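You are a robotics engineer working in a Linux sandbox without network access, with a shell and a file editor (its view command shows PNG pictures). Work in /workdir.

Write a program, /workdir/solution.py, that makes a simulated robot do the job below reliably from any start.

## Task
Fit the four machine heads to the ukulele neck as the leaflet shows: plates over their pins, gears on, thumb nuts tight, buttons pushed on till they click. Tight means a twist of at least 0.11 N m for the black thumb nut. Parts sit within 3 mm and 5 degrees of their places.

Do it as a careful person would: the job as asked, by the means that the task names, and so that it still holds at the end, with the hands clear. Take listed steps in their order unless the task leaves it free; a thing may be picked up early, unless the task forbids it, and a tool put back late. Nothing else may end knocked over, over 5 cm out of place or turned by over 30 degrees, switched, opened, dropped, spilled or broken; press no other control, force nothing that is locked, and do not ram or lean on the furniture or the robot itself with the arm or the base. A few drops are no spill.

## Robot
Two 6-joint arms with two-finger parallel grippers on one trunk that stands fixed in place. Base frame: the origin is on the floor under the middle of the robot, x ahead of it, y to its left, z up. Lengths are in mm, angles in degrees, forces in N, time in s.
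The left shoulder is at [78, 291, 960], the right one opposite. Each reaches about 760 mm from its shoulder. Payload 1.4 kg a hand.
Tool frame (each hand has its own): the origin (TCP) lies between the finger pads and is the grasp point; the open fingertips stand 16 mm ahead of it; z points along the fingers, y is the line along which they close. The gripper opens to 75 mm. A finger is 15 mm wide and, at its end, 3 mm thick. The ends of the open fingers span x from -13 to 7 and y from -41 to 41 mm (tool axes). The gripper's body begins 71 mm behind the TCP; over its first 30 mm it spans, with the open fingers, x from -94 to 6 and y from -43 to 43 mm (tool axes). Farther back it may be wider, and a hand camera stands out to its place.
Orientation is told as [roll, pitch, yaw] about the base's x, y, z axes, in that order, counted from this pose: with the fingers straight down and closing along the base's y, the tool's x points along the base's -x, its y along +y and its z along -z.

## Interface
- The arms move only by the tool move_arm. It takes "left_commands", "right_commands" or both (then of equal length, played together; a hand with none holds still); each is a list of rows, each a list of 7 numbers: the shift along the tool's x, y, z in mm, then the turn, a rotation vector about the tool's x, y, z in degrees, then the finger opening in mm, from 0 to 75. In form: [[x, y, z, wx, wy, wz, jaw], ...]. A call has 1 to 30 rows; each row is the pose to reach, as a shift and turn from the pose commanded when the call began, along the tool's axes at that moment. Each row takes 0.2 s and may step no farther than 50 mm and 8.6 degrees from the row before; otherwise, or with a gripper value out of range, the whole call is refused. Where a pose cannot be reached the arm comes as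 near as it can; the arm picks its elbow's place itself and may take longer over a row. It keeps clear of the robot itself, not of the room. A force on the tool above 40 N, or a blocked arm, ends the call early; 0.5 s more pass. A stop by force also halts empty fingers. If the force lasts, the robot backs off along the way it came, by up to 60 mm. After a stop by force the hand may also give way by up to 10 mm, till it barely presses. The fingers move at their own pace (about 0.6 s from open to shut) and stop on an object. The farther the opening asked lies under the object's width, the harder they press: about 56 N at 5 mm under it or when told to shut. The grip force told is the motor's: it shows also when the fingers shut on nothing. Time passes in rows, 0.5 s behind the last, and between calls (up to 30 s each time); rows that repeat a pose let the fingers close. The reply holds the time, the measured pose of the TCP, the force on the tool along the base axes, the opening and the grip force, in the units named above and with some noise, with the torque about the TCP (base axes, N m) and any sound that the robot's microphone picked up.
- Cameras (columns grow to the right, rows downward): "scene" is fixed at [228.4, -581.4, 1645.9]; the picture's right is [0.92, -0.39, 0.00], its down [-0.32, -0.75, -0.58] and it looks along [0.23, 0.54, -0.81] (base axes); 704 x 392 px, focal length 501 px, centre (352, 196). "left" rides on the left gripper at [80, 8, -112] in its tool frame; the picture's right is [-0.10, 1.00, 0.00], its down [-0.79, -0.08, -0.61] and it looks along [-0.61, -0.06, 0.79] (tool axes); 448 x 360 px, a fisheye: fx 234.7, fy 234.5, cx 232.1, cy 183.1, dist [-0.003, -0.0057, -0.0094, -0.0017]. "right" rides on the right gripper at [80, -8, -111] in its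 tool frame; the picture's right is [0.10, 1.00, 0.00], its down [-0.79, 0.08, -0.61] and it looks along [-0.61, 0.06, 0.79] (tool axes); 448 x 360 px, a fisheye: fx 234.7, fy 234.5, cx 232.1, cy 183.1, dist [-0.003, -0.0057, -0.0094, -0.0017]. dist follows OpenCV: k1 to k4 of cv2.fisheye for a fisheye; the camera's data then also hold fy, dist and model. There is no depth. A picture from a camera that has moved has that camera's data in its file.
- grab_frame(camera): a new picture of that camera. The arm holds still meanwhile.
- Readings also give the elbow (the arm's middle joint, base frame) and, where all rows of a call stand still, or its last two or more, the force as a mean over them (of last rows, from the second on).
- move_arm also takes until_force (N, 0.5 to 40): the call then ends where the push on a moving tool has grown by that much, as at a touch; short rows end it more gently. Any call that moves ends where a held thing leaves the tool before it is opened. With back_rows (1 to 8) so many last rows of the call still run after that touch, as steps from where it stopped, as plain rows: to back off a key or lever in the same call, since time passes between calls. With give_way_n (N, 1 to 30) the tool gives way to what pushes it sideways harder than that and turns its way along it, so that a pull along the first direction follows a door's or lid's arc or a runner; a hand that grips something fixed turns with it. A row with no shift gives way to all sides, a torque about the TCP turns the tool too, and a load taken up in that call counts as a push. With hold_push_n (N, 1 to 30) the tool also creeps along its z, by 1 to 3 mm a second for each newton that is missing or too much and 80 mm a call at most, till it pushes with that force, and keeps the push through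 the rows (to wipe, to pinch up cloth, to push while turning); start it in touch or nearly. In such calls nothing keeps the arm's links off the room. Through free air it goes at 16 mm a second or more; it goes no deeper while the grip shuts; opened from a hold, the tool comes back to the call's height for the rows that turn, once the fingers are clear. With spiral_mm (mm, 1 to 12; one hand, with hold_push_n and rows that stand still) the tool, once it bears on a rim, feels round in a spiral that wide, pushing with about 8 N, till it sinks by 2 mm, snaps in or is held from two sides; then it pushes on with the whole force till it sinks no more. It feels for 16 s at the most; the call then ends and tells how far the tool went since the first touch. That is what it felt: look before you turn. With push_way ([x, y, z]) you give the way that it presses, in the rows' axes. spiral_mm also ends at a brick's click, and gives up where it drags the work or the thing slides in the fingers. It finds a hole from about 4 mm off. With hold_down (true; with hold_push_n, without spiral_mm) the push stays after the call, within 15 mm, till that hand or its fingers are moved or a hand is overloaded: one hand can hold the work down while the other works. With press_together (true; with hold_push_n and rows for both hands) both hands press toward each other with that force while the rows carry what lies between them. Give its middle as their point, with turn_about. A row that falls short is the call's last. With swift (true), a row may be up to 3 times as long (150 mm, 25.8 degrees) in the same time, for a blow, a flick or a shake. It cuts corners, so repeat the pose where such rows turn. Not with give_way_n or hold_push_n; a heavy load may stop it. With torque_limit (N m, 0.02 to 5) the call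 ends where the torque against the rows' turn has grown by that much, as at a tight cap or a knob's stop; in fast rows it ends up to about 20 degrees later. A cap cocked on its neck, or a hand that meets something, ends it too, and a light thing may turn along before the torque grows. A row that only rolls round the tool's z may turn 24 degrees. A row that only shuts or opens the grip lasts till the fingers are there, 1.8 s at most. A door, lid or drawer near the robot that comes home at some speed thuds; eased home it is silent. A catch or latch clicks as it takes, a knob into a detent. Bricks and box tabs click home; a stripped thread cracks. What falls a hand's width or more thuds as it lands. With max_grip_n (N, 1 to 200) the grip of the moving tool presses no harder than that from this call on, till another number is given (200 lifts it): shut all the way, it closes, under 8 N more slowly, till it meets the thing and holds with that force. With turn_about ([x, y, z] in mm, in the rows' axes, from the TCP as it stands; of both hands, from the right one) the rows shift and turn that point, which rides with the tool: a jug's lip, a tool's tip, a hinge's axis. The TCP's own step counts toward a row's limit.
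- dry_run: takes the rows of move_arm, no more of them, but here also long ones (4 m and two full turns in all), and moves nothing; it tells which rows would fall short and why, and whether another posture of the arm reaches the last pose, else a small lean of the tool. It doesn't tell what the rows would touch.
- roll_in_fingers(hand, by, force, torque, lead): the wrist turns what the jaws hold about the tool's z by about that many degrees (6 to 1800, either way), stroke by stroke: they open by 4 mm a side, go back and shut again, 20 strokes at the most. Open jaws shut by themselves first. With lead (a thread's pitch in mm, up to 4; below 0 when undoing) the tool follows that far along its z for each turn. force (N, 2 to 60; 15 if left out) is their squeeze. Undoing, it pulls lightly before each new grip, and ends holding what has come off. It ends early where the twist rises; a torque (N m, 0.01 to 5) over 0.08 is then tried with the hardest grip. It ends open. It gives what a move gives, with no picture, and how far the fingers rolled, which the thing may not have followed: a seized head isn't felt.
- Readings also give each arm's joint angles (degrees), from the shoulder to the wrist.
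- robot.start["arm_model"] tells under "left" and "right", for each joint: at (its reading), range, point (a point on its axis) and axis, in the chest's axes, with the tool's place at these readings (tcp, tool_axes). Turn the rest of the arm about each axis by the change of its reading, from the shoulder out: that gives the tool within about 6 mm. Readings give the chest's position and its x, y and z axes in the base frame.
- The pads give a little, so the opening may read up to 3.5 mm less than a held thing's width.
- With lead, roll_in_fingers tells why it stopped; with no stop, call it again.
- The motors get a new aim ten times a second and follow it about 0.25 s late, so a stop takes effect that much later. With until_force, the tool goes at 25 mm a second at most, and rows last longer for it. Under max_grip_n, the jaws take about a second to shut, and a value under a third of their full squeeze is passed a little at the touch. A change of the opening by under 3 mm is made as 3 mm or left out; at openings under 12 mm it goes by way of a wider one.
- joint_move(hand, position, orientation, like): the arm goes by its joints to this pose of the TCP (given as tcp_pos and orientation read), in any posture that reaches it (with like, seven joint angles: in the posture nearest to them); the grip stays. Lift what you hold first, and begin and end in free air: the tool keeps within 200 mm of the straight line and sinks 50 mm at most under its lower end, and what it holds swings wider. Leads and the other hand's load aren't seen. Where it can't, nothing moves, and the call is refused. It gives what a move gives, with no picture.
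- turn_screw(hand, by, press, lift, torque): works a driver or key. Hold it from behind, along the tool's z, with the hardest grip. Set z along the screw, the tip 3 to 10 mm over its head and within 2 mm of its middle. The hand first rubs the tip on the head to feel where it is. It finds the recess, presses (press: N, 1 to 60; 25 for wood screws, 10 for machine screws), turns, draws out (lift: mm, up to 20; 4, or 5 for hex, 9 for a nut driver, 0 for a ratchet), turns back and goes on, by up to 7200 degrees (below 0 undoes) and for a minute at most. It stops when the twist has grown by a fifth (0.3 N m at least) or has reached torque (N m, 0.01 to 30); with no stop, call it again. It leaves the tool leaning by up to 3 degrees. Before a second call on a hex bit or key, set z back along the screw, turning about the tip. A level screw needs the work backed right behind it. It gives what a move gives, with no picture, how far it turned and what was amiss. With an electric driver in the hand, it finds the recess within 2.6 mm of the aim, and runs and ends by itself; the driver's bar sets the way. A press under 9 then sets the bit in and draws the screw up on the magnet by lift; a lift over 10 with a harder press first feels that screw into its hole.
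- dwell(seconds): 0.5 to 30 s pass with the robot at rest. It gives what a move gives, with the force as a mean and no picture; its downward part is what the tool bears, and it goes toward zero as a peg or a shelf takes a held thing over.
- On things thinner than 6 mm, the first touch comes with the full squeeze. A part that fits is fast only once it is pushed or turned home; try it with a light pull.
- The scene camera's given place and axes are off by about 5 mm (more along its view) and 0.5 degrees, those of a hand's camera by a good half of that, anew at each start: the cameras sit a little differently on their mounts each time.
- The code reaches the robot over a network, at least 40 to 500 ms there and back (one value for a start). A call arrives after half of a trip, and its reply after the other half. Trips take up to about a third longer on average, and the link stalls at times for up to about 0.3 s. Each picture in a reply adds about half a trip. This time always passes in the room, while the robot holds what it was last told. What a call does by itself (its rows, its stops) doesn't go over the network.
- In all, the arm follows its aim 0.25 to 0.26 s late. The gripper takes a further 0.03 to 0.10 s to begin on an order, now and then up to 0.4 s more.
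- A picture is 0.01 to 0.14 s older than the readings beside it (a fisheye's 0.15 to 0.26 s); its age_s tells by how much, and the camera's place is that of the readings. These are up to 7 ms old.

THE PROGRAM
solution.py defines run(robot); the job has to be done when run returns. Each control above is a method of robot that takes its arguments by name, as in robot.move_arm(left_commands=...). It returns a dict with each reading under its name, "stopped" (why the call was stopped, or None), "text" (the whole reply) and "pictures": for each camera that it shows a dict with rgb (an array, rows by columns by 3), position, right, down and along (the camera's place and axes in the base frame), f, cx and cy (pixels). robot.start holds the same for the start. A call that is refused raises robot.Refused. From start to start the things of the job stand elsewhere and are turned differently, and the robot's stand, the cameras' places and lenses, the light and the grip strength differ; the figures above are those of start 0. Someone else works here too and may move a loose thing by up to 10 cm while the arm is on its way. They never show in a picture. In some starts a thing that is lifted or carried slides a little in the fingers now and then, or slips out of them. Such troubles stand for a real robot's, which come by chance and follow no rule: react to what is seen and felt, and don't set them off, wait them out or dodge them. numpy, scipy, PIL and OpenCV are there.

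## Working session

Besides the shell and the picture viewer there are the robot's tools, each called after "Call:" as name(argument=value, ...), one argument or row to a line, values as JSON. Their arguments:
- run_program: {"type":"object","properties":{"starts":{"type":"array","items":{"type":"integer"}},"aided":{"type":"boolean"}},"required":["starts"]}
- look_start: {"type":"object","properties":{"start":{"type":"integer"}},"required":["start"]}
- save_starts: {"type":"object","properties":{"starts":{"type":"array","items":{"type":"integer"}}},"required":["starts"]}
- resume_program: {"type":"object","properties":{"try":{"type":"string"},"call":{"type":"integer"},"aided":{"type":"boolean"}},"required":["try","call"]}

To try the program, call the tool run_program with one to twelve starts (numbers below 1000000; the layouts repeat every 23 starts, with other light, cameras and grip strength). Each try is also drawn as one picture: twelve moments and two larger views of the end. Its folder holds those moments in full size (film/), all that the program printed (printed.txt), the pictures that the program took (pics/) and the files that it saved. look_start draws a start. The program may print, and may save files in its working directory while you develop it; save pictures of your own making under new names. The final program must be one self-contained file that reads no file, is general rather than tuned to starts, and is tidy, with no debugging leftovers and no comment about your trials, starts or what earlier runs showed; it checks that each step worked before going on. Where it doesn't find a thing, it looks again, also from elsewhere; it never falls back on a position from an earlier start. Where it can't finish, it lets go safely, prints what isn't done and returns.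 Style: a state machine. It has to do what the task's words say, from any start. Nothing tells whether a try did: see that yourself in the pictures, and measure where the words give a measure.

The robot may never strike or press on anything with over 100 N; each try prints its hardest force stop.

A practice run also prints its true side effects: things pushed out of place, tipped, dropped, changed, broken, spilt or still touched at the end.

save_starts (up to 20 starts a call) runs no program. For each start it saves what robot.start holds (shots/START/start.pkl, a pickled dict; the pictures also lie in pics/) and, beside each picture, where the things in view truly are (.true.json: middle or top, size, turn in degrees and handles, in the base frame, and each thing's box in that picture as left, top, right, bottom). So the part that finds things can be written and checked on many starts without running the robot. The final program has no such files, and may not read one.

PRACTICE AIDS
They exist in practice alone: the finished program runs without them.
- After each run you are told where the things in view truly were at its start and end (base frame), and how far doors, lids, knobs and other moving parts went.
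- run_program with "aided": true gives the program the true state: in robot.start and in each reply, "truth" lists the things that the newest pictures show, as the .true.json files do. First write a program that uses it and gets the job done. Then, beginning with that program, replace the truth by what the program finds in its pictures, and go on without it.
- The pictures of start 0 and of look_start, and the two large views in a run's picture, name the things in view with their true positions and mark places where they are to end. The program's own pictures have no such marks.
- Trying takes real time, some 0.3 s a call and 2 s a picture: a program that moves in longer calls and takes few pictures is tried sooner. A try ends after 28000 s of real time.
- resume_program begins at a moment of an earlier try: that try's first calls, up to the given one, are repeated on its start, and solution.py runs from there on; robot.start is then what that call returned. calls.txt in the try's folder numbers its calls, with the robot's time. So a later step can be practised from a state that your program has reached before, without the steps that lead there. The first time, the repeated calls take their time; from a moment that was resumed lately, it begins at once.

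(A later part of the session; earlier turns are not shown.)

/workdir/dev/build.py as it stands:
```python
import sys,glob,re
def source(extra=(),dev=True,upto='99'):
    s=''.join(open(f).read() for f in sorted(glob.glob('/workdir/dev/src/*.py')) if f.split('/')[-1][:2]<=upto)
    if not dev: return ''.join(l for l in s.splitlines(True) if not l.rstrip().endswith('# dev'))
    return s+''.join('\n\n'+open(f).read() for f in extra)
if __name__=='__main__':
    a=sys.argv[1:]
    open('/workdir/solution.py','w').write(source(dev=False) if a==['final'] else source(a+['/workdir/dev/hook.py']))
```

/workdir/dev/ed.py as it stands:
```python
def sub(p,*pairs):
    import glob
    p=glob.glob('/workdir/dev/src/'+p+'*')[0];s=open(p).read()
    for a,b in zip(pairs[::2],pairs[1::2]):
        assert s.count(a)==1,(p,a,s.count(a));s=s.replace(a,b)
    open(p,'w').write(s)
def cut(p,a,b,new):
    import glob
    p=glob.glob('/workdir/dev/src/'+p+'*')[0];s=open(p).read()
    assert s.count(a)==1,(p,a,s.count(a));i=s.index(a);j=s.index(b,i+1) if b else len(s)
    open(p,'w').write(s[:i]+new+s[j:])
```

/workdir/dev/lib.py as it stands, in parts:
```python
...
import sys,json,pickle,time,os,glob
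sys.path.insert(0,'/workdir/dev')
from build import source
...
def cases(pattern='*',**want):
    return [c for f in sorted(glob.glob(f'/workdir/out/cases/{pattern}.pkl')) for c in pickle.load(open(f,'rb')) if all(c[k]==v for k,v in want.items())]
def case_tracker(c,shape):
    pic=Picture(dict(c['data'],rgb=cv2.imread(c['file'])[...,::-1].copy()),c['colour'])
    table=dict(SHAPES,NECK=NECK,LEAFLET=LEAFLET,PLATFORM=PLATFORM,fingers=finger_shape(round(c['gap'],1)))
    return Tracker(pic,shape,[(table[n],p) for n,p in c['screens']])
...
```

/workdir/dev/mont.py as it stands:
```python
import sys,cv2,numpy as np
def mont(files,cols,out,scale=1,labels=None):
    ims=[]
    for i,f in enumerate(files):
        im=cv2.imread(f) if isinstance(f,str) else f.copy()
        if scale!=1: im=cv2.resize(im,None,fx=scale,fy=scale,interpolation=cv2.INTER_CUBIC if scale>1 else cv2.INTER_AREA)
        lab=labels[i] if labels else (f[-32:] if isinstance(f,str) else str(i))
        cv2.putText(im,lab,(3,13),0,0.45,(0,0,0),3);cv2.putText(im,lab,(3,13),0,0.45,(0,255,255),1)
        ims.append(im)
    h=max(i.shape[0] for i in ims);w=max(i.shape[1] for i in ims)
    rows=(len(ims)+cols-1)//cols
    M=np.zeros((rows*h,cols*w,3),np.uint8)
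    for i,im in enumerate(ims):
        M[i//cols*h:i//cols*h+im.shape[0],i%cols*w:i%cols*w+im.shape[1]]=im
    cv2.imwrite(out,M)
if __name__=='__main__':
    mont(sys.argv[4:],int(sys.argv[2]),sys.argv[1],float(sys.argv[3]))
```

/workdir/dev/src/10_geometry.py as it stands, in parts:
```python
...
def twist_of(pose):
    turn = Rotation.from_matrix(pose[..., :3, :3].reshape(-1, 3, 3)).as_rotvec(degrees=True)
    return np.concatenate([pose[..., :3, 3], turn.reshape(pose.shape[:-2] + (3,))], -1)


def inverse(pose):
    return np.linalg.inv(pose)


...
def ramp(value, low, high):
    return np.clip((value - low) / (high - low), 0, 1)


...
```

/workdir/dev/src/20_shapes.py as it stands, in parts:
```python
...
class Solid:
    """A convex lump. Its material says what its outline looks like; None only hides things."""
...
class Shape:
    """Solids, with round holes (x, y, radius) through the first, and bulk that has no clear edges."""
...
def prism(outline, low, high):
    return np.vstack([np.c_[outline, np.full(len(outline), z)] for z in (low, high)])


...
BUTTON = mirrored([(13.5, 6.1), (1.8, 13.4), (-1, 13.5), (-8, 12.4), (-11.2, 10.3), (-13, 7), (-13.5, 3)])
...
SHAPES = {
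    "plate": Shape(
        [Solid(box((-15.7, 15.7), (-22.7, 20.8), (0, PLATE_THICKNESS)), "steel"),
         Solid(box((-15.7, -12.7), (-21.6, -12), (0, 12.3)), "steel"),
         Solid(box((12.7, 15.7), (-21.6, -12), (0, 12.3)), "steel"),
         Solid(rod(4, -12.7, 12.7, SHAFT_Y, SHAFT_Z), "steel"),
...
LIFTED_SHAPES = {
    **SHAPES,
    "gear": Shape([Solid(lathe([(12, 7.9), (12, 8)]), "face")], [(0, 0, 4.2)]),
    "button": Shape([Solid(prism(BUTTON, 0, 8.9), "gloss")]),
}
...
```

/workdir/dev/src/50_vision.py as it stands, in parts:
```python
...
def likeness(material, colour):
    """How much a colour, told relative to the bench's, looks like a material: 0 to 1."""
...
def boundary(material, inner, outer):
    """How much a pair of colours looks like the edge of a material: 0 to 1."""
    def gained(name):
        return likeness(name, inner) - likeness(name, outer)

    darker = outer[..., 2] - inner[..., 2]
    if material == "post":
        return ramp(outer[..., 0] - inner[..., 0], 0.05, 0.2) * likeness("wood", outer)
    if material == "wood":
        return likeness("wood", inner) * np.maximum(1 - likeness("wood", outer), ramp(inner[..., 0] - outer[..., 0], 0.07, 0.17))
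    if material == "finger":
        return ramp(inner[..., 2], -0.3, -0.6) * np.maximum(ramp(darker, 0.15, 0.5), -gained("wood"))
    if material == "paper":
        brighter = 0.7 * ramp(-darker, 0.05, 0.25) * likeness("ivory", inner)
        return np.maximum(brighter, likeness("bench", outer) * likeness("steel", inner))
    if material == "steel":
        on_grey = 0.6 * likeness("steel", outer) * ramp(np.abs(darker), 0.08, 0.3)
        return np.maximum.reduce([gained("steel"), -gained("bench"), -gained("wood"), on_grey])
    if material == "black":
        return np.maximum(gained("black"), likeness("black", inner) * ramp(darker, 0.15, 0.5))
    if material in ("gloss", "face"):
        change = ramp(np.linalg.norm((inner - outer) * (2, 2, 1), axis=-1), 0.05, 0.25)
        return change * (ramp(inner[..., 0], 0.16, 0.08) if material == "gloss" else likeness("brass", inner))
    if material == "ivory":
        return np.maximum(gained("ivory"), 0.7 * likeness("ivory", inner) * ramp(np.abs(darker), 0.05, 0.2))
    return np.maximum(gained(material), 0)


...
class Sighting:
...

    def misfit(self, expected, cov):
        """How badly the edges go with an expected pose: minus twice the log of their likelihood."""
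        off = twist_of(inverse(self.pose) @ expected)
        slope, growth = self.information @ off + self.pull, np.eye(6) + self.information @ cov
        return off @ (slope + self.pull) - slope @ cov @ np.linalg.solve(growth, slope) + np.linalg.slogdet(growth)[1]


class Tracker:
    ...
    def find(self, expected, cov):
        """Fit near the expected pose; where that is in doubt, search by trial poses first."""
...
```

View /workdir/out/m.png

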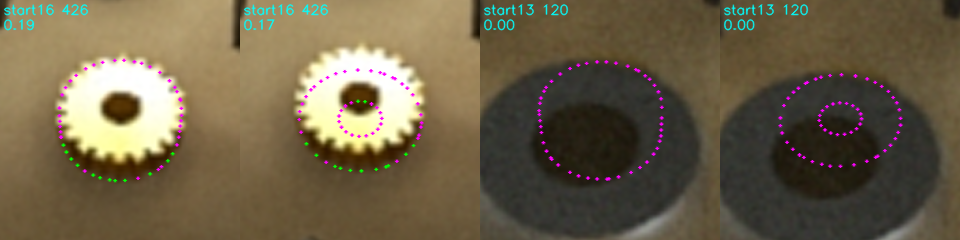

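```bash
cd /workdir && cat > /tmp/e.py <<'EOF'
import sys;sys.path.insert(0,'/workdir/dev')
from ed import *
sub('50','''        return change * (ramp(inner[..., 0], 0.16, 0.08) if material == "gloss" else likeness("brass", inner))
''','''        glare = ramp(inner[..., 2], 0.4, 0.6) * ramp(darker, -0.1, -0.3)
        return change * (ramp(inner[..., 0], 0.16, 0.08) if material == "gloss" else np.maximum(likeness("brass", inner), glare))
''')
EOF
python3 /tmp/e.py; cat > /tmp/a.py <<'EOF'
import sys;sys.path.insert(0,'/workdir/dev')
from lib import *
kind=sys.argv[1]
C=[c for c in cases() if c['kind']==kind];first=None
M={'sil':LIFTED_SHAPES[kind]}
if kind=='button': M['both']=Shape([Solid(prism(BUTTON,0,8.8),'gloss'),Solid(prism(BUTTON*.99,8.8,8.9),'ivory')]);M['top']=SHAPES['button']
last=None
for c in C:
    if c['where']!='hand' or (last and (c['run']!=last['run'])): first=None
    last=c
    if c['where']!='hand': continue
    if first is None: first=c;print('--',c['run']);k=0
    k+=1
    if k>int(sys.argv[2]): continue
    e,cov=first['expected'],first['cov'];wide=cov+np.diag(np.square(c['slack']));line=[]
    for n,s in M.items():
        t=case_tracker(c,s);g=t.find(e,cov);w=t.find(e,wide)
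        line.append(f"{g.support:.2f} n{g.count} {twist_of(inverse(e)@g.pose)[[0,2,4]].round(1)} w{w.support:.2f} {twist_of(inverse(e)@w.pose)[[0,2,4]].round(0)}")
    print(c['call'],' | '.join(line))
EOF
python3 /tmp/a.py button 4
```

```text
-- 021_start0
509 1.00 n43 [2.1 0.9 0.9] w1.00 [0. 2. 5.] | 1.00 n44 [2.1 1.  0.9] w1.00 [-0.  3.  5.] | 0.87 n38 [2.  0.9 0.9] w0.83 [ -1.   2. -16.]
511 0.98 n43 [2.  0.9 1.1] w0.98 [-0.  3.  5.] | 0.98 n44 [2.  1.  1.1] w0.98 [-0.  3.  5.] | 0.90 n39 [2.  0.9 1.2] w0.76 [ -1.   2. -15.]
512 0.98 n43 [2.  0.9 1.1] w0.98 [-0.  3.  5.] | 0.98 n45 [2.  1.  1.1] w0.98 [-0.  3.  5.] | 0.82 n39 [2.1 0.9 1.1] w0.80 [ -1.   2. -15.]
519 0.98 n43 [2.  0.9 1.3] w1.00 [-0.  3.  6.] | 0.98 n45 [2.  1.  1.2] w1.00 [-0.  3.  5.] | 0.85 n39 [2.  0.9 1.3] w0.80 [ -1.   1. -15.]
-- 021_start0
558 0.96 n51 [-0.8 -0.  -0.7] w0.98 [-3.  2. -0.] | 0.97 n63 [-0.8  0.  -0.5] w0.94 [-3.  2. -1.] | 0.93 n41 [0.3 0.  0.8] w0.73 [ -2.   0. -22.]
560 0.88 n49 [0.1 0.  0.9] w0.98 [-2.  2.  5.] | 0.86 n50 [0.1 0.1 0.9] w0.96 [-2.  2.  5.] | 0.88 n42 [0.2 0.  1. ] w0.78 [ -2.   0. -16.]
562 0.90 n49 [0.2 0.1 0.9] w0.94 [-2.  2.  6.] | 0.85 n47 [0.3 0.1 0.8] w0.92 [-2.  2.  4.] | 0.93 n41 [0.3 0.1 0.7] w0.80 [ -2.   1. -16.]
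564 0.88 n49 [0.2 0.1 0.7] w0.92 [-3.  3.  7.] | 0.83 n48 [0.2 0.1 0.6] w0.87 [-2.  2.  4.] | 0.85 n41 [0.3 0.1 0.8] w0.75 [ -2.   0. -17.]
-- 021_start0
629 0.92 n50 [0.5 0.3 1.6] w0.98 [-1.  1.  5.] | 0.92 n51 [0.5 0.3 1.5] w0.98 [-1.  1.  5.] | 0.88 n41 [0.5 0.2 1.1] w0.82 [ -2.  -0. -15.]
631 0.96 n50 [0.4 0.2 1.6] w1.00 [-1.  1.  5.] | 0.94 n51 [0.5 0.3 1.5] w0.98 [-1.  1.  5.] | 0.85 n41 [0.4 0.1 1.2] w0.84 [ -2.  -0. -15.]
632 0.92 n50 [0.4 0.2 1.5] w1.00 [-1.  1.  5.] | 0.94 n51 [0.4 0.3 1.5] w0.96 [-1.  1.  5.] | 0.90 n41 [0.4 0.2 1.2] w0.86 [ -2.  -0. -15.]
-- 021_start0
647 0.91 n46 [-0.2 -0.3  1.5] w0.98 [-1.  0.  7.] | 0.98 n54 [-0.2 -0.2  1.5] w0.96 [-2.  1.  7.] | 0.65 n40 [-1.  -0.4  0. ] w0.86 [ -3.  -0. -13.]
649 0.53 n45 [0.4 0.2 0.5] w0.98 [-2. -0. 13.] | 0.56 n54 [-0.1 -0.3  0.8] w0.98 [-2.  0. 13.] | 0.51 n41 [-1.5 -0.7 -0. ] w0.82 [-3. -1. -7.]
651 0.66 n44 [0.9 0.5 0.7] w1.00 [-2.  0. 16.] | 0.39 n49 [-0.4 -0.4  0.3] w0.98 [-2.  0. 15.] | 0.32 n41 [-1.1 -0.6 -0.1] w0.82 [-3. -2. -4.]
653 0.64 n42 [1.6 0.9 0.5] w0.96 [-3.  1. 21.] | 0.52 n48 [1.5 0.9 0.6] w0.98 [-3.  1. 21.] | 0.24 n38 [-0.3 -0.2  0.1] w0.80 [-3. -3.  1.]
-- 021_start0
674 0.98 n50 [0.5 0.6 0.5] w0.98 [1. 0. 1.] | 0.97 n72 [0.6 0.6 0.4] w0.99 [1. 0. 1.] | 0.72 n39 [0.3 0.6 0.6] w0.90 [1. 1. 3.]
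-- 021_start0
690 0.74 n50 [ 0.2 -0.1 -0.4] w0.73 [2. 2. 7.] | 0.43 n61 [-0.2  0.3 -0.5] w0.54 [  1.  -6. -20.] | 0.36 n42 [ 0.2 -0.2  0.4] w0.64 [  0.  -5. -23.]
695 0.96 n49 [ 0.1  0.2 -1.6] w1.00 [ 2.  1. -3.] | 0.98 n65 [ 0.1  0.2 -1.6] w0.99 [ 2.  1. -3.] | 0.71 n42 [ 0.  -0.  -0.4] w0.70 [ 3. -1. 16.]
-- 021_start0
708 0.86 n50 [-0.6  0.2 -0.4] w0.85 [-1. -0. -1.] | 0.72 n65 [-0.6  0.3 -0.3] w0.70 [-0.  2.  8.] | 0.33 n42 [-0.2  0.1 -0. ] w0.69 [ -0.  -4. -23.]
710 0.83 n46 [-0.8  0.4 -0.9] w0.76 [-1.  1. -3.] | 0.82 n62 [-0.8  0.4 -0.9] w0.79 [-1.  1. -3.] | 0.52 n42 [-0.2  0.2 -0.1] w0.55 [ 0.  0. -0.]
711 0.82 n45 [-0.8  0.4 -0.9] w0.70 [-0.  1. -3.] | 0.81 n62 [-0.8  0.4 -0.8] w0.75 [-1.  0. -2.] | 0.51 n41 [-0.2  0.2 -0.2] w0.50 [ -0.   4. -17.]
723 0.86 n44 [-0.8  0.3 -0.8] w0.83 [-2. -0. -2.] | 0.73 n60 [-0.8  0.4 -0.6] w0.69 [-2. -0. -1.] | 0.33 n42 [-0.2  0.2  0. ] w0.44 [ 4. -6. -5.]
-- 021_start0
774 0.67 n49 [-0.5  0.6  0.5] w0.66 [-0.  1.  4.] | 0.65 n62 [-0.6  0.7  0.7] w0.65 [-0.  1.  4.] | 0.26 n42 [-0.6  0.7  0.4] w0.67 [ -0.   6. -19.]
776 0.76 n46 [-0.5  0.2 -0.9] w0.80 [-1. -0. -2.] | 0.74 n62 [-0.5  0.2 -0.8] w0.72 [-1.  0. -2.] | 0.51 n41 [ 0.  -0.  -0.1] w0.40 [  1.  -5. -13.]
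777 0.72 n46 [-0.5  0.2 -1. ] w0.76 [-1.  0. -2.] | 0.76 n62 [-0.5  0.2 -1. ] w0.72 [-1. -0. -2.] | 0.51 n41 [ 0.  -0.1 -0.1] w0.41 [  1.  -5. -14.]
789 0.89 n44 [-0.4  0.2 -0.8] w0.89 [-1.  0. -2.] | 0.82 n61 [-0.4  0.2 -0.8] w0.84 [-1.  0. -2.] | 0.41 n41 [-0.  -0.  -0.2] w0.54 [ -0.   3. -17.]
-- 021_start0
840 0.83 n52 [-0.1  0.1 -0.6] w0.85 [ 0.  0. -1.] | 0.86 n72 [-0.1  0.1 -0.6] w0.89 [ 0.  0. -1.] | 0.53 n40 [-0.   0.  -0.6] w0.93 [  0.   2. -10.]
842 0.76 n37 [-0.2  0.3 -0.1] w0.77 [ 0.  0. -1.] | 0.74 n58 [-0.2  0.3 -0. ] w0.72 [ 0.  1. -1.] | 0.44 n41 [-0.   0.   0.6] w0.42 [ -0.   2. -13.]
844 0.82 n39 [-0.2  0.3 -0.3] w0.88 [-0.  0. -1.] | 0.78 n59 [-0.2  0.3 -0.3] w0.81 [-0.  0. -0.] | 0.41 n41 [-0.   0.1  0.5] w0.50 [-1.  2. -7.]
846 0.79 n38 [-0.2  0.3 -0.4] w0.82 [ 0.  1. -2.] | 0.76 n58 [-0.2  0.3 -0.4] w0.76 [ 0.  1. -1.] | 0.41 n41 [-0.   0.   0.5] w0.54 [-1.  2. -7.]
-- 021_start0
911 0.82 n51 [-0.4  0.1 -0. ] w0.80 [-1.  1. -4.] | 0.84 n68 [-0.5  0.1  0. ] w0.85 [-1.  0. -3.] | 0.68 n41 [-0.2  0.2 -0.7] w0.75 [ -0.   3. -14.]
913 0.83 n35 [-0.5  0.2 -0.4] w0.83 [-1. -0. -2.] | 0.81 n54 [-0.6  0.3 -0.3] w0.80 [-1.  0. -1.] | 0.42 n40 [ 0.  -0.   0.3] w0.54 [ -1.   2. -11.]
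915 0.77 n35 [-0.5  0.2 -0.5] w0.76 [-1. -0. -1.] | 0.77 n53 [-0.5  0.3 -0.4] w0.79 [-1.  0. -1.] | 0.51 n37 [-0.   0.   0.1] w0.50 [ -1.   2. -11.]
917 0.79 n33 [-0.4  0.2 -0.5] w0.81 [ 0.  0. -2.] | 0.81 n52 [-0.4  0.3 -0.4] w0.80 [-1.  0. -1.] | 0.42 n36 [-0.1  0.1 -0. ] w0.69 [ -1.   2. -11.]
-- 021_start0
982 0.53 n45 [-0.9  0.6  0.4] w0.75 [ 3.  3. -3.] | 0.52 n61 [-1.   1.   0.9] w0.58 [-1.  1.  7.] | 0.24 n41 [-0.7  0.6 -0.4] w0.65 [  0.   6. -18.]
984 0.70 n30 [-0.8  0.4 -0.6] w0.75 [-2.  0. -1.] | 0.63 n43 [-0.9  0.6 -0.1] w0.80 [-1.  1. -1.] | 0.27 n37 [-0.2  0.2  0.3] w0.63 [  0.   4. -13.]
986 0.92 n37 [-0.8  0.4 -0.7] w0.92 [-1.  0. -2.] | 0.83 n52 [-0.8  0.4 -0.6] w0.84 [-2.  0. -2.] | 0.49 n39 [-0.2  0.2  0.2] w0.44 [ -1.   3. -15.]
988 0.90 n39 [-0.8  0.4 -0.6] w0.92 [-2.  0. -2.] | 0.85 n54 [-0.8  0.5 -0.6] w0.84 [-2.  0. -2.] | 0.46 n41 [-0.1  0.2  0.3] w0.47 [ -1.   3. -14.]
-- 021_start5
245 0.98 n43 [0.3 0.1 0.8] w0.98 [-2.  2.  5.] | 0.98 n43 [0.3 0.2 0.8] w0.98 [-2.  2.  6.] | 0.68 n41 [-0.2  0.1 -0.3] w0.89 [ -2.   2. -14.]
247 0.98 n42 [0.3 0.2 0.8] w1.00 [-2.  2.  5.] | 0.98 n42 [0.3 0.2 0.7] w0.96 [-2.  2.  5.] | 0.70 n40 [-0.2  0.1 -0.4] w0.89 [ -2.   1. -16.]
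248 0.95 n42 [0.3 0.1 0.7] w1.00 [-2.  2.  5.] | 0.95 n42 [0.3 0.2 0.7] w0.98 [-2.  2.  5.] | 0.72 n40 [-0.2  0.1 -0.4] w0.91 [ -2.   1. -15.]
-- 027_start2
257 0.86 n51 [-0.3  0.2  1. ] w0.87 [-1.  0.  2.] | 0.90 n73 [-0.3  0.3  1. ] w0.91 [-1.  1.  2.] | 0.92 n39 [0.1 0.2 0.7] w0.90 [0. 0. 1.]
-- 027_start2
271 0.70 n37 [-0.3  0.1 -0.2] w0.84 [ -3.   1. -15.] | 0.60 n40 [-0.5  0.2 -0. ] w0.72 [ -3.   2. -14.] | 0.72 n36 [-0.1  0.1  0.2] w0.68 [0. 1. 1.]
273 0.87 n31 [-0.4  0.  -0.5] w1.00 [ -5.  -1. -18.] | 0.74 n35 [-0.5  0.1 -0.3] w0.87 [ -4.   0. -18.] | 0.85 n33 [-0.   0.  -0.2] w0.84 [ 0.  0. -1.]
275 1.00 n18 [-0.2  0.1 -0.3] w1.00 [  0.   3. -17.] | 0.39 n23 [-0.3  0.1 -0.1] w0.53 [ -2.   2. -18.] | 0.43 n30 [ 0.   0.  -0.1] w0.81 [  4.  -9. -14.]
277 0.91 n32 [-0.3  0.1 -0.2] w0.97 [ -3.   1. -17.] | 0.81 n36 [-0.3  0.1 -0.2] w0.91 [ -3.   1. -18.] | 0.78 n32 [-0.1  0.1 -0.1] w0.76 [ 1.  1. -1.]
-- 027_start2
431 0.93 n42 [0.6 0.1 0.6] w0.79 [ 3.  1. 19.] | 0.94 n49 [0.6 0.2 0.5] w0.82 [ 2.  2. 20.] | 0.84 n37 [-0.1  0.1 -0.6] w0.83 [-2.  2. -1.]
-- 027_start2
445 0.90 n39 [-0.2  0.1 -0.5] w0.80 [ -5.   0. -17.] | 0.77 n39 [-0.2  0.1 -0.4] w0.64 [  2.   3. -10.] | 0.86 n36 [-0.  -0.   0.1] w0.86 [-1. -0.  0.]
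447 0.82 n34 [-0.2  0.  -0.6] w0.67 [  0.   4. -15.] | 0.75 n36 [-0.2  0.1 -0.4] w0.73 [  0.   5. -15.] | 0.83 n36 [ 0.  0. -0.] w0.68 [ -1.  -6. -16.]
448 0.88 n34 [-0.1  0.  -0.6] w0.63 [ -1.   4. -14.] | 0.83 n35 [-0.2  0.1 -0.5] w0.68 [ -0.  -4. -21.] | 0.78 n37 [-0.  0. -0.] w0.71 [ -1.  -6. -16.]
465 0.91 n35 [-0.2  0.  -0.7] w0.76 [ -2.   3. -19.] | 0.92 n36 [-0.2  0.1 -0.6] w0.84 [ 1.  1. -2.] | 0.78 n37 [ 0.  -0.  -0.1] w0.72 [ -2.  -7. -16.]
-- 027_start6
246 0.69 n36 [ 0.2 -0.  -0.1] w1.00 [ -3.  -2. -17.] | 0.78 n54 [0.3 0.  0. ] w0.97 [ -3.  -2. -17.] | 0.89 n37 [ 0.2 -0.  -0. ] w0.89 [ 0.  0. -0.]
-- 027_start6
272 0.81 n43 [-0.4  0.3 -0.6] w0.89 [ 2.  2. -4.] | 0.79 n42 [-0.5  0.4 -0.6] w0.87 [ 1.  2. -4.] | 0.53 n40 [0.3 0.2 0.8] w0.69 [1. 1. 3.]
-- 027_start6
288 0.98 n42 [0.7 0.3 0.9] w0.98 [-1.  2.  6.] | 0.98 n42 [0.7 0.3 0.9] w0.98 [-1.  2.  6.] | 0.68 n37 [0.7 0.3 0.8] w0.91 [ -2.   2. -14.]
290 1.00 n42 [0.7 0.3 0.8] w0.96 [-1.  2.  5.] | 1.00 n42 [0.7 0.4 0.7] w0.96 [-1.  2.  5.] | 0.68 n40 [ 0.1  0.2 -0.3] w0.91 [ -1.   1. -16.]
291 1.00 n42 [0.7 0.3 0.7] w1.00 [-1.  2.  5.] | 0.98 n42 [0.7 0.4 0.7] w0.94 [-1.  2.  5.] | 0.67 n39 [ 0.1  0.2 -0.4] w0.93 [ -1.   1. -16.]
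308 0.95 n42 [0.6 0.2 0.8] w0.96 [-1.  2.  6.] | 0.95 n42 [0.6 0.3 0.8] w0.96 [-1.  2.  6.] | 0.87 n39 [-0.   0.2 -0.3] w0.91 [ -2.   1. -15.]
```

```bash
cd /workdir && wc -l dev/src/*.py
```

```text
    18 dev/src/00_head.py
    91 dev/src/10_geometry.py
   154 dev/src/20_shapes.py
    69 dev/src/30_kinematics.py
   172 dev/src/40_estimate.py
   236 dev/src/50_vision.py
   142 dev/src/60_arm.py
   129 dev/src/65_room.py
   184 dev/src/70_shop.py
    78 dev/src/73_parts.py
   151 dev/src/75_survey.py
   135 dev/src/80_grasp.py
    74 dev/src/82_slide.py
   186 dev/src/85_skills.py
    53 dev/src/86_stock.py
   108 dev/src/87_nut.py
    90 dev/src/88_button.py
   230 dev/src/90_machine.py
  2300 total
```

```bash
cd /workdir && cat dev/src/00_head.py dev/src/10_geometry.py dev/src/20_shapes.py
```

```text
"""Fit four machine heads to a ukulele neck: plates, gears, thumb nuts, buttons.

The hand cameras measure the outlines of the neck and the parts. One Kalman filter turns these
measurements into the places of the things and the errors of both arms. A state machine then takes
one part after the other through finding, picking, bringing, fitting and checking.

Lengths are in mm, angles in degrees, forces in N. Poses are 4 x 4 matrices.
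"""
import functools
import itertools
from dataclasses import dataclass

import cv2
import numpy as np
from scipy.spatial import ConvexHull
from scipy.spatial.transform import Rotation

SIDES = ("left", "right")


# ------------------------------------------------------------------------------------ geometry

def frame(shift=(0, 0, 0), turn=(0, 0, 0)):
    """Poses from shifts and rotation vectors."""
    shift, turn = np.broadcast_arrays(np.asarray(shift, float), np.asarray(turn, float))
    pose = np.zeros(shift.shape[:-1] + (4, 4))
    matrices = Rotation.from_rotvec(np.radians(turn).reshape(-1, 3)).as_matrix()
    pose[..., :3, :3] = matrices.reshape(shift.shape + (3,))
    pose[..., :3, 3] = shift
    pose[..., 3, 3] = 1
    return pose


def spin(axis, angle):
    """Turns about the x, y or z axis (0, 1, 2)."""
    angle = np.radians(angle)
    pose = np.zeros(np.shape(angle) + (4, 4)) + np.eye(4)
    i, j = (axis + 1) % 3, (axis + 2) % 3
    pose[..., i, i] = pose[..., j, j] = np.cos(angle)
    pose[..., j, i], pose[..., i, j] = np.sin(angle), -np.sin(angle)
    return pose


def twisted(twist):
    return frame(twist[..., :3], twist[..., 3:])


def twist_of(pose):
    turn = Rotation.from_matrix(pose[..., :3, :3].reshape(-1, 3, 3)).as_rotvec(degrees=True)
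    return np.concatenate([pose[..., :3, 3], turn.reshape(pose.shape[:-2] + (3,))], -1)


def inverse(pose):
    return np.linalg.inv(pose)


def carry(pose, points):
    """Points of a frame, told in the frame around it."""
    points = np.asarray(points, float)
    if points.ndim == 1:
        return pose[..., :3, :3] @ points + pose[..., :3, 3]
    return points @ np.swapaxes(pose[..., :3, :3], -1, -2) + pose[..., None, :3, 3]


def flat(x, y, z=0.0, yaw=0.0):
    return frame((x, y, z), (0, 0, yaw))


def yaw_of(pose):
    return np.degrees(np.arctan2(pose[..., 1, 0] - pose[..., 0, 1], pose[..., 0, 0] + pose[..., 1, 1]))


def lean_of(pose):
    return np.degrees(np.arccos(np.clip(pose[..., 2, 2], -1, 1)))


def bearing(way):
    return np.degrees(np.arctan2(way[..., 1], way[..., 0]))


def raised(pose, height):
    return frame((0, 0, height)) @ pose


def leaned(pose, point, ahead, behind, angle):
    """The pose turned about a point of it, so that what lies one way from there lags in going ahead."""
    pivot = frame(carry(pose, point))
    return pivot @ frame(turn=np.multiply.outer(angle, unit(np.cross(ahead, behind)))) @ inverse(pivot) @ pose


def wrap(angle):
    return (angle + 180) % 360 - 180


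def unit(vectors):
    return vectors / (np.linalg.norm(vectors, axis=-1, keepdims=True) + 1e-12)


def ramp(value, low, high):
    return np.clip((value - low) / (high - low), 0, 1)


def grid(*axes):
    return np.stack(np.meshgrid(*axes, indexing="ij"), -1).reshape(-1, len(axes)).astype(float)


def span(reach, step):
    count = int(np.ceil(reach / step))
    return np.arange(-count, count + 1) * step


# -------------------------------------------------------------------------------------- shapes

class Solid:
    """A convex lump. Its material says what its outline looks like; None only hides things."""

    def __init__(self, corners, material):
        hull = ConvexHull(corners)
        self.corners, self.material, self.planes = corners, material, hull.equations
        self.middle = corners.mean(0)
        face, k = np.nonzero(hull.neighbors > np.arange(len(hull.simplices))[:, None])
        self.faces = face, hull.neighbors[face, k]
        self.starts = corners[hull.simplices[face, (k + 1) % 3]]
        self.runs = corners[hull.simplices[face, (k + 2) % 3]] - self.starts

    def outline(self, eye, step):
        """Points on the outline as the eye sees it, and their outward normals."""
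        facing = self.planes @ np.append(eye, 1) > 0
        rim = facing[self.faces[0]] != facing[self.faces[1]]
        starts, runs = self.starts[rim], self.runs[rim]
        lengths = np.linalg.norm(runs, axis=1)
        ends = np.cumsum(lengths)
        along = np.arange(step / 2, lengths.sum(), step)
        edge = np.searchsorted(ends, along)
        points = starts[edge] + runs[edge] * (1 - (ends[edge] - along) / lengths[edge])[:, None]
        normals = unit(np.cross(runs[edge], points - eye))
        return points, normals * np.sign(((points - self.middle) * normals).sum(1))[:, None]

    def entry(self, eye, points, margin=0.0):
        """Where the rays to the points enter, as a share of the way; infinite if they miss."""
        rates = (points - eye) @ self.planes[:, :3].T
        shares = (margin - self.planes @ np.append(eye, 1)) / np.where(rates == 0, 1e-9, rates)
        first = np.where(rates < 0, shares, -9).max(1)
        last = np.where(rates >= 0, shares, 9).min(1)
        return np.where((first < last) & (last > 0), first, np.inf)


class Shape:
    """Solids, with round holes (x, y, radius) through the first, and bulk that has no clear edges."""

    def __init__(self, solids, holes=(), bulk=()):
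        self.solids, self.holes, self.body = solids, holes, [*solids, *bulk]
        self.corners = np.vstack([solid.corners for solid in self.body])
        self.middle = (self.corners.min(0) + self.corners.max(0)) / 2
        self.radius = np.linalg.norm(self.corners - self.middle, axis=1).max()

    def outline(self, eye, step):
        pieces = [(solid, *solid.outline(eye, step)) for solid in self.solids if solid.material]
        for x, y, radius in self.holes:
            ring, levels = circle(1, int(7 * radius / step) + 4), self.solids[0].corners[:, 2]
            rim = np.where(ring @ (eye[:2] - (x, y)) < 0, levels.min(), levels.max())
            pieces.append((self.solids[0], np.c_[(x, y) + radius * ring, rim], np.c_[-ring, np.zeros(len(ring))]))
        kept = []
        for solid, points, normals in pieces:
            clear = np.ones(len(points), bool)
            for other in self.solids:
                if other is not solid:
                    limit = np.inf if other.material in (solid.material, None) else 1
                    clear &= other.entry(eye, points + 0.6 * normals, 0.45) >= limit
            kept.append((points[clear], normals[clear], np.full(clear.sum(), solid.material, "U8")))
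        return [np.concatenate(column) for column in zip(*kept)]

    def hides(self, eye, points, margin):
        rays = unit(points - eye)
        near = np.linalg.norm(np.cross(rays, self.middle - eye), axis=1) < self.radius + margin
        hidden = np.zeros(len(points), bool)
        if near.any():
            for solid in self.body:
                hidden[near] |= solid.entry(eye, points[near], margin) < 1
        return hidden


def circle(radius, count=24):
    angles = np.arange(count) * 2 * np.pi / count
    return radius * np.c_[np.cos(angles), np.sin(angles)]


def prism(outline, low, high):
    return np.vstack([np.c_[outline, np.full(len(outline), z)] for z in (low, high)])


def box(xs, ys, zs):
    return grid(xs, ys, zs)


def lathe(profile, x=0.0, y=0.0):
    return np.vstack([np.c_[circle(radius) + (x, y), np.full(24, z)] for radius, z in profile])


def rod(radius, x0, x1, y, z):
    return lathe([(radius, x0), (radius, x1)], y, z)[:, [2, 0, 1]]


def mirrored(half):
    return np.array(half + [(x, -y) for x, y in half], float)


# The neck's frame lies on the headstock between the posts, with y toward the head's end. A part's
# frame lies on its underside. The seats are the plates' frames on the neck, in the leaflet's order.
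NECK_HEIGHT = 49.8
SEATS = [flat(-23, 34), flat(-23, -34), flat(23, 34, 0, 180), flat(23, -34, 0, 180)]
TIP = np.array([1.2, 0, 16.3])
TOES = np.array([[6.7, 0, 17.6], [-4, 0, 17.6]])
SHUT_TOES = np.array([(x, y, 17.6) for x in (6.7, -4) for y in (-2.5, 2.5)])
POST_HEIGHT = 17.8
SHOULDER = 10.1
PIN_Y = 15.7
PLATE_THICKNESS = 2.0
SHAFT_Y, SHAFT_Z, SHAFT_END = -16.8, 6.4, -39.5
HEADSTOCK = mirrored([(90, 0), (80.5, 42.5), (76, 46.5), (-61.5, 43.6), (-93.5, 22.6), (-110, 21)])[:, ::-1]
HEADSTOCK_SIDES = ConvexHull(HEADSTOCK[HEADSTOCK[:, 1] > -100]).equations
BUTTON = mirrored([(13.5, 6.1), (1.8, 13.4), (-1, 13.5), (-8, 12.4), (-11.2, 10.3), (-13, 7), (-13.5, 3)])

NECK = Shape(
    [Solid(prism(HEADSTOCK[HEADSTOCK[:, 1] > -100], -15.7, -1.2), "wood"),
     Solid(box((-23, 23), (-380, -92), (-23, 1)), None)]
    + [Solid(lathe([(3, 10.1), (3, 16.3), (2.2, POST_HEIGHT)], *seat[:2, 3]), "post") for seat in SEATS])
SHEET = carry(spin(1, 30), box((0, 3), (-210, 210), (0, 297)))
LEAFLET = Shape([Solid(SHEET, "paper")], bulk=[Solid(np.vstack([SHEET, box([190], (-210, 210), (0, 3))]), None)])
PLATFORM = Shape([Solid(box((-65, 165), (-412, 412), (850, 897)), None)])
SHAFT = Shape([Solid(rod(2.3, SHAFT_END, -15.7, SHAFT_Y, SHAFT_Z), "steel"),
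               Solid(box((-15.7, -12.7), (-21.6, -12), (0, 12.3)), None)])
SHAPES = {
    "plate": Shape(
        [Solid(box((-15.7, 15.7), (-22.7, 20.8), (0, PLATE_THICKNESS)), "steel"),
         Solid(box((-15.7, -12.7), (-21.6, -12), (0, 12.3)), "steel"),
         Solid(box((12.7, 15.7), (-21.6, -12), (0, 12.3)), "steel"),
         Solid(rod(4, -12.7, 12.7, SHAFT_Y, SHAFT_Z), "steel"),
         Solid(rod(2.3, SHAFT_END, -15.7, SHAFT_Y, SHAFT_Z), "steel")],
        [(0, 0, 4.8), (0, PIN_Y, 2)]),
    "gear": Shape([Solid(lathe([(12.2, 0), (12.2, 8)]), "brass")]),
    "nut": Shape([Solid(lathe([(9.1, 0), (9.1, 10)]), "black")]),
    "button": Shape([Solid(prism(BUTTON, 8.7, 8.9), "ivory")], bulk=[Solid(prism(BUTTON, 0, 8.9), None)]),
}
# Flanks mirror what is round them: a button's show only off the bench, and a gear's only on it.
LIFTED_SHAPES = {
    **SHAPES,
    "gear": Shape([Solid(lathe([(12, 7.9), (12, 8)]), "face")], [(0, 0, 4.2)]),
    "button": Shape([Solid(prism(BUTTON, 0, 8.9), "gloss")]),
}


@functools.cache
def finger_shape(gap):
    """Both fingers in the tool's frame, from sections of (z, back x, thickness)."""
    pieces = [([(16.3, -4, 3), (7, -13.5, 4.5), (-10, -25.4, 7.35)], "finger"),
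              ([(-10, -25.4, 7.35), (-35, -62, 17)], None), ([(-35, -62, 17), (-55, -94, 24), (-75, -94, 30)], None)]
    solids = []
    for way, (sections, material) in itertools.product((-1, 1), pieces):
        corners = [(x, way * (gap / 2 + y), z) for z, back, thickness in sections
                   for x, y in ((6.7, 0), (6.7, thickness), (back, 0), (back, thickness / 2))]
        solids.append(Solid(np.array(corners), material))
    return Shape(solids)
```

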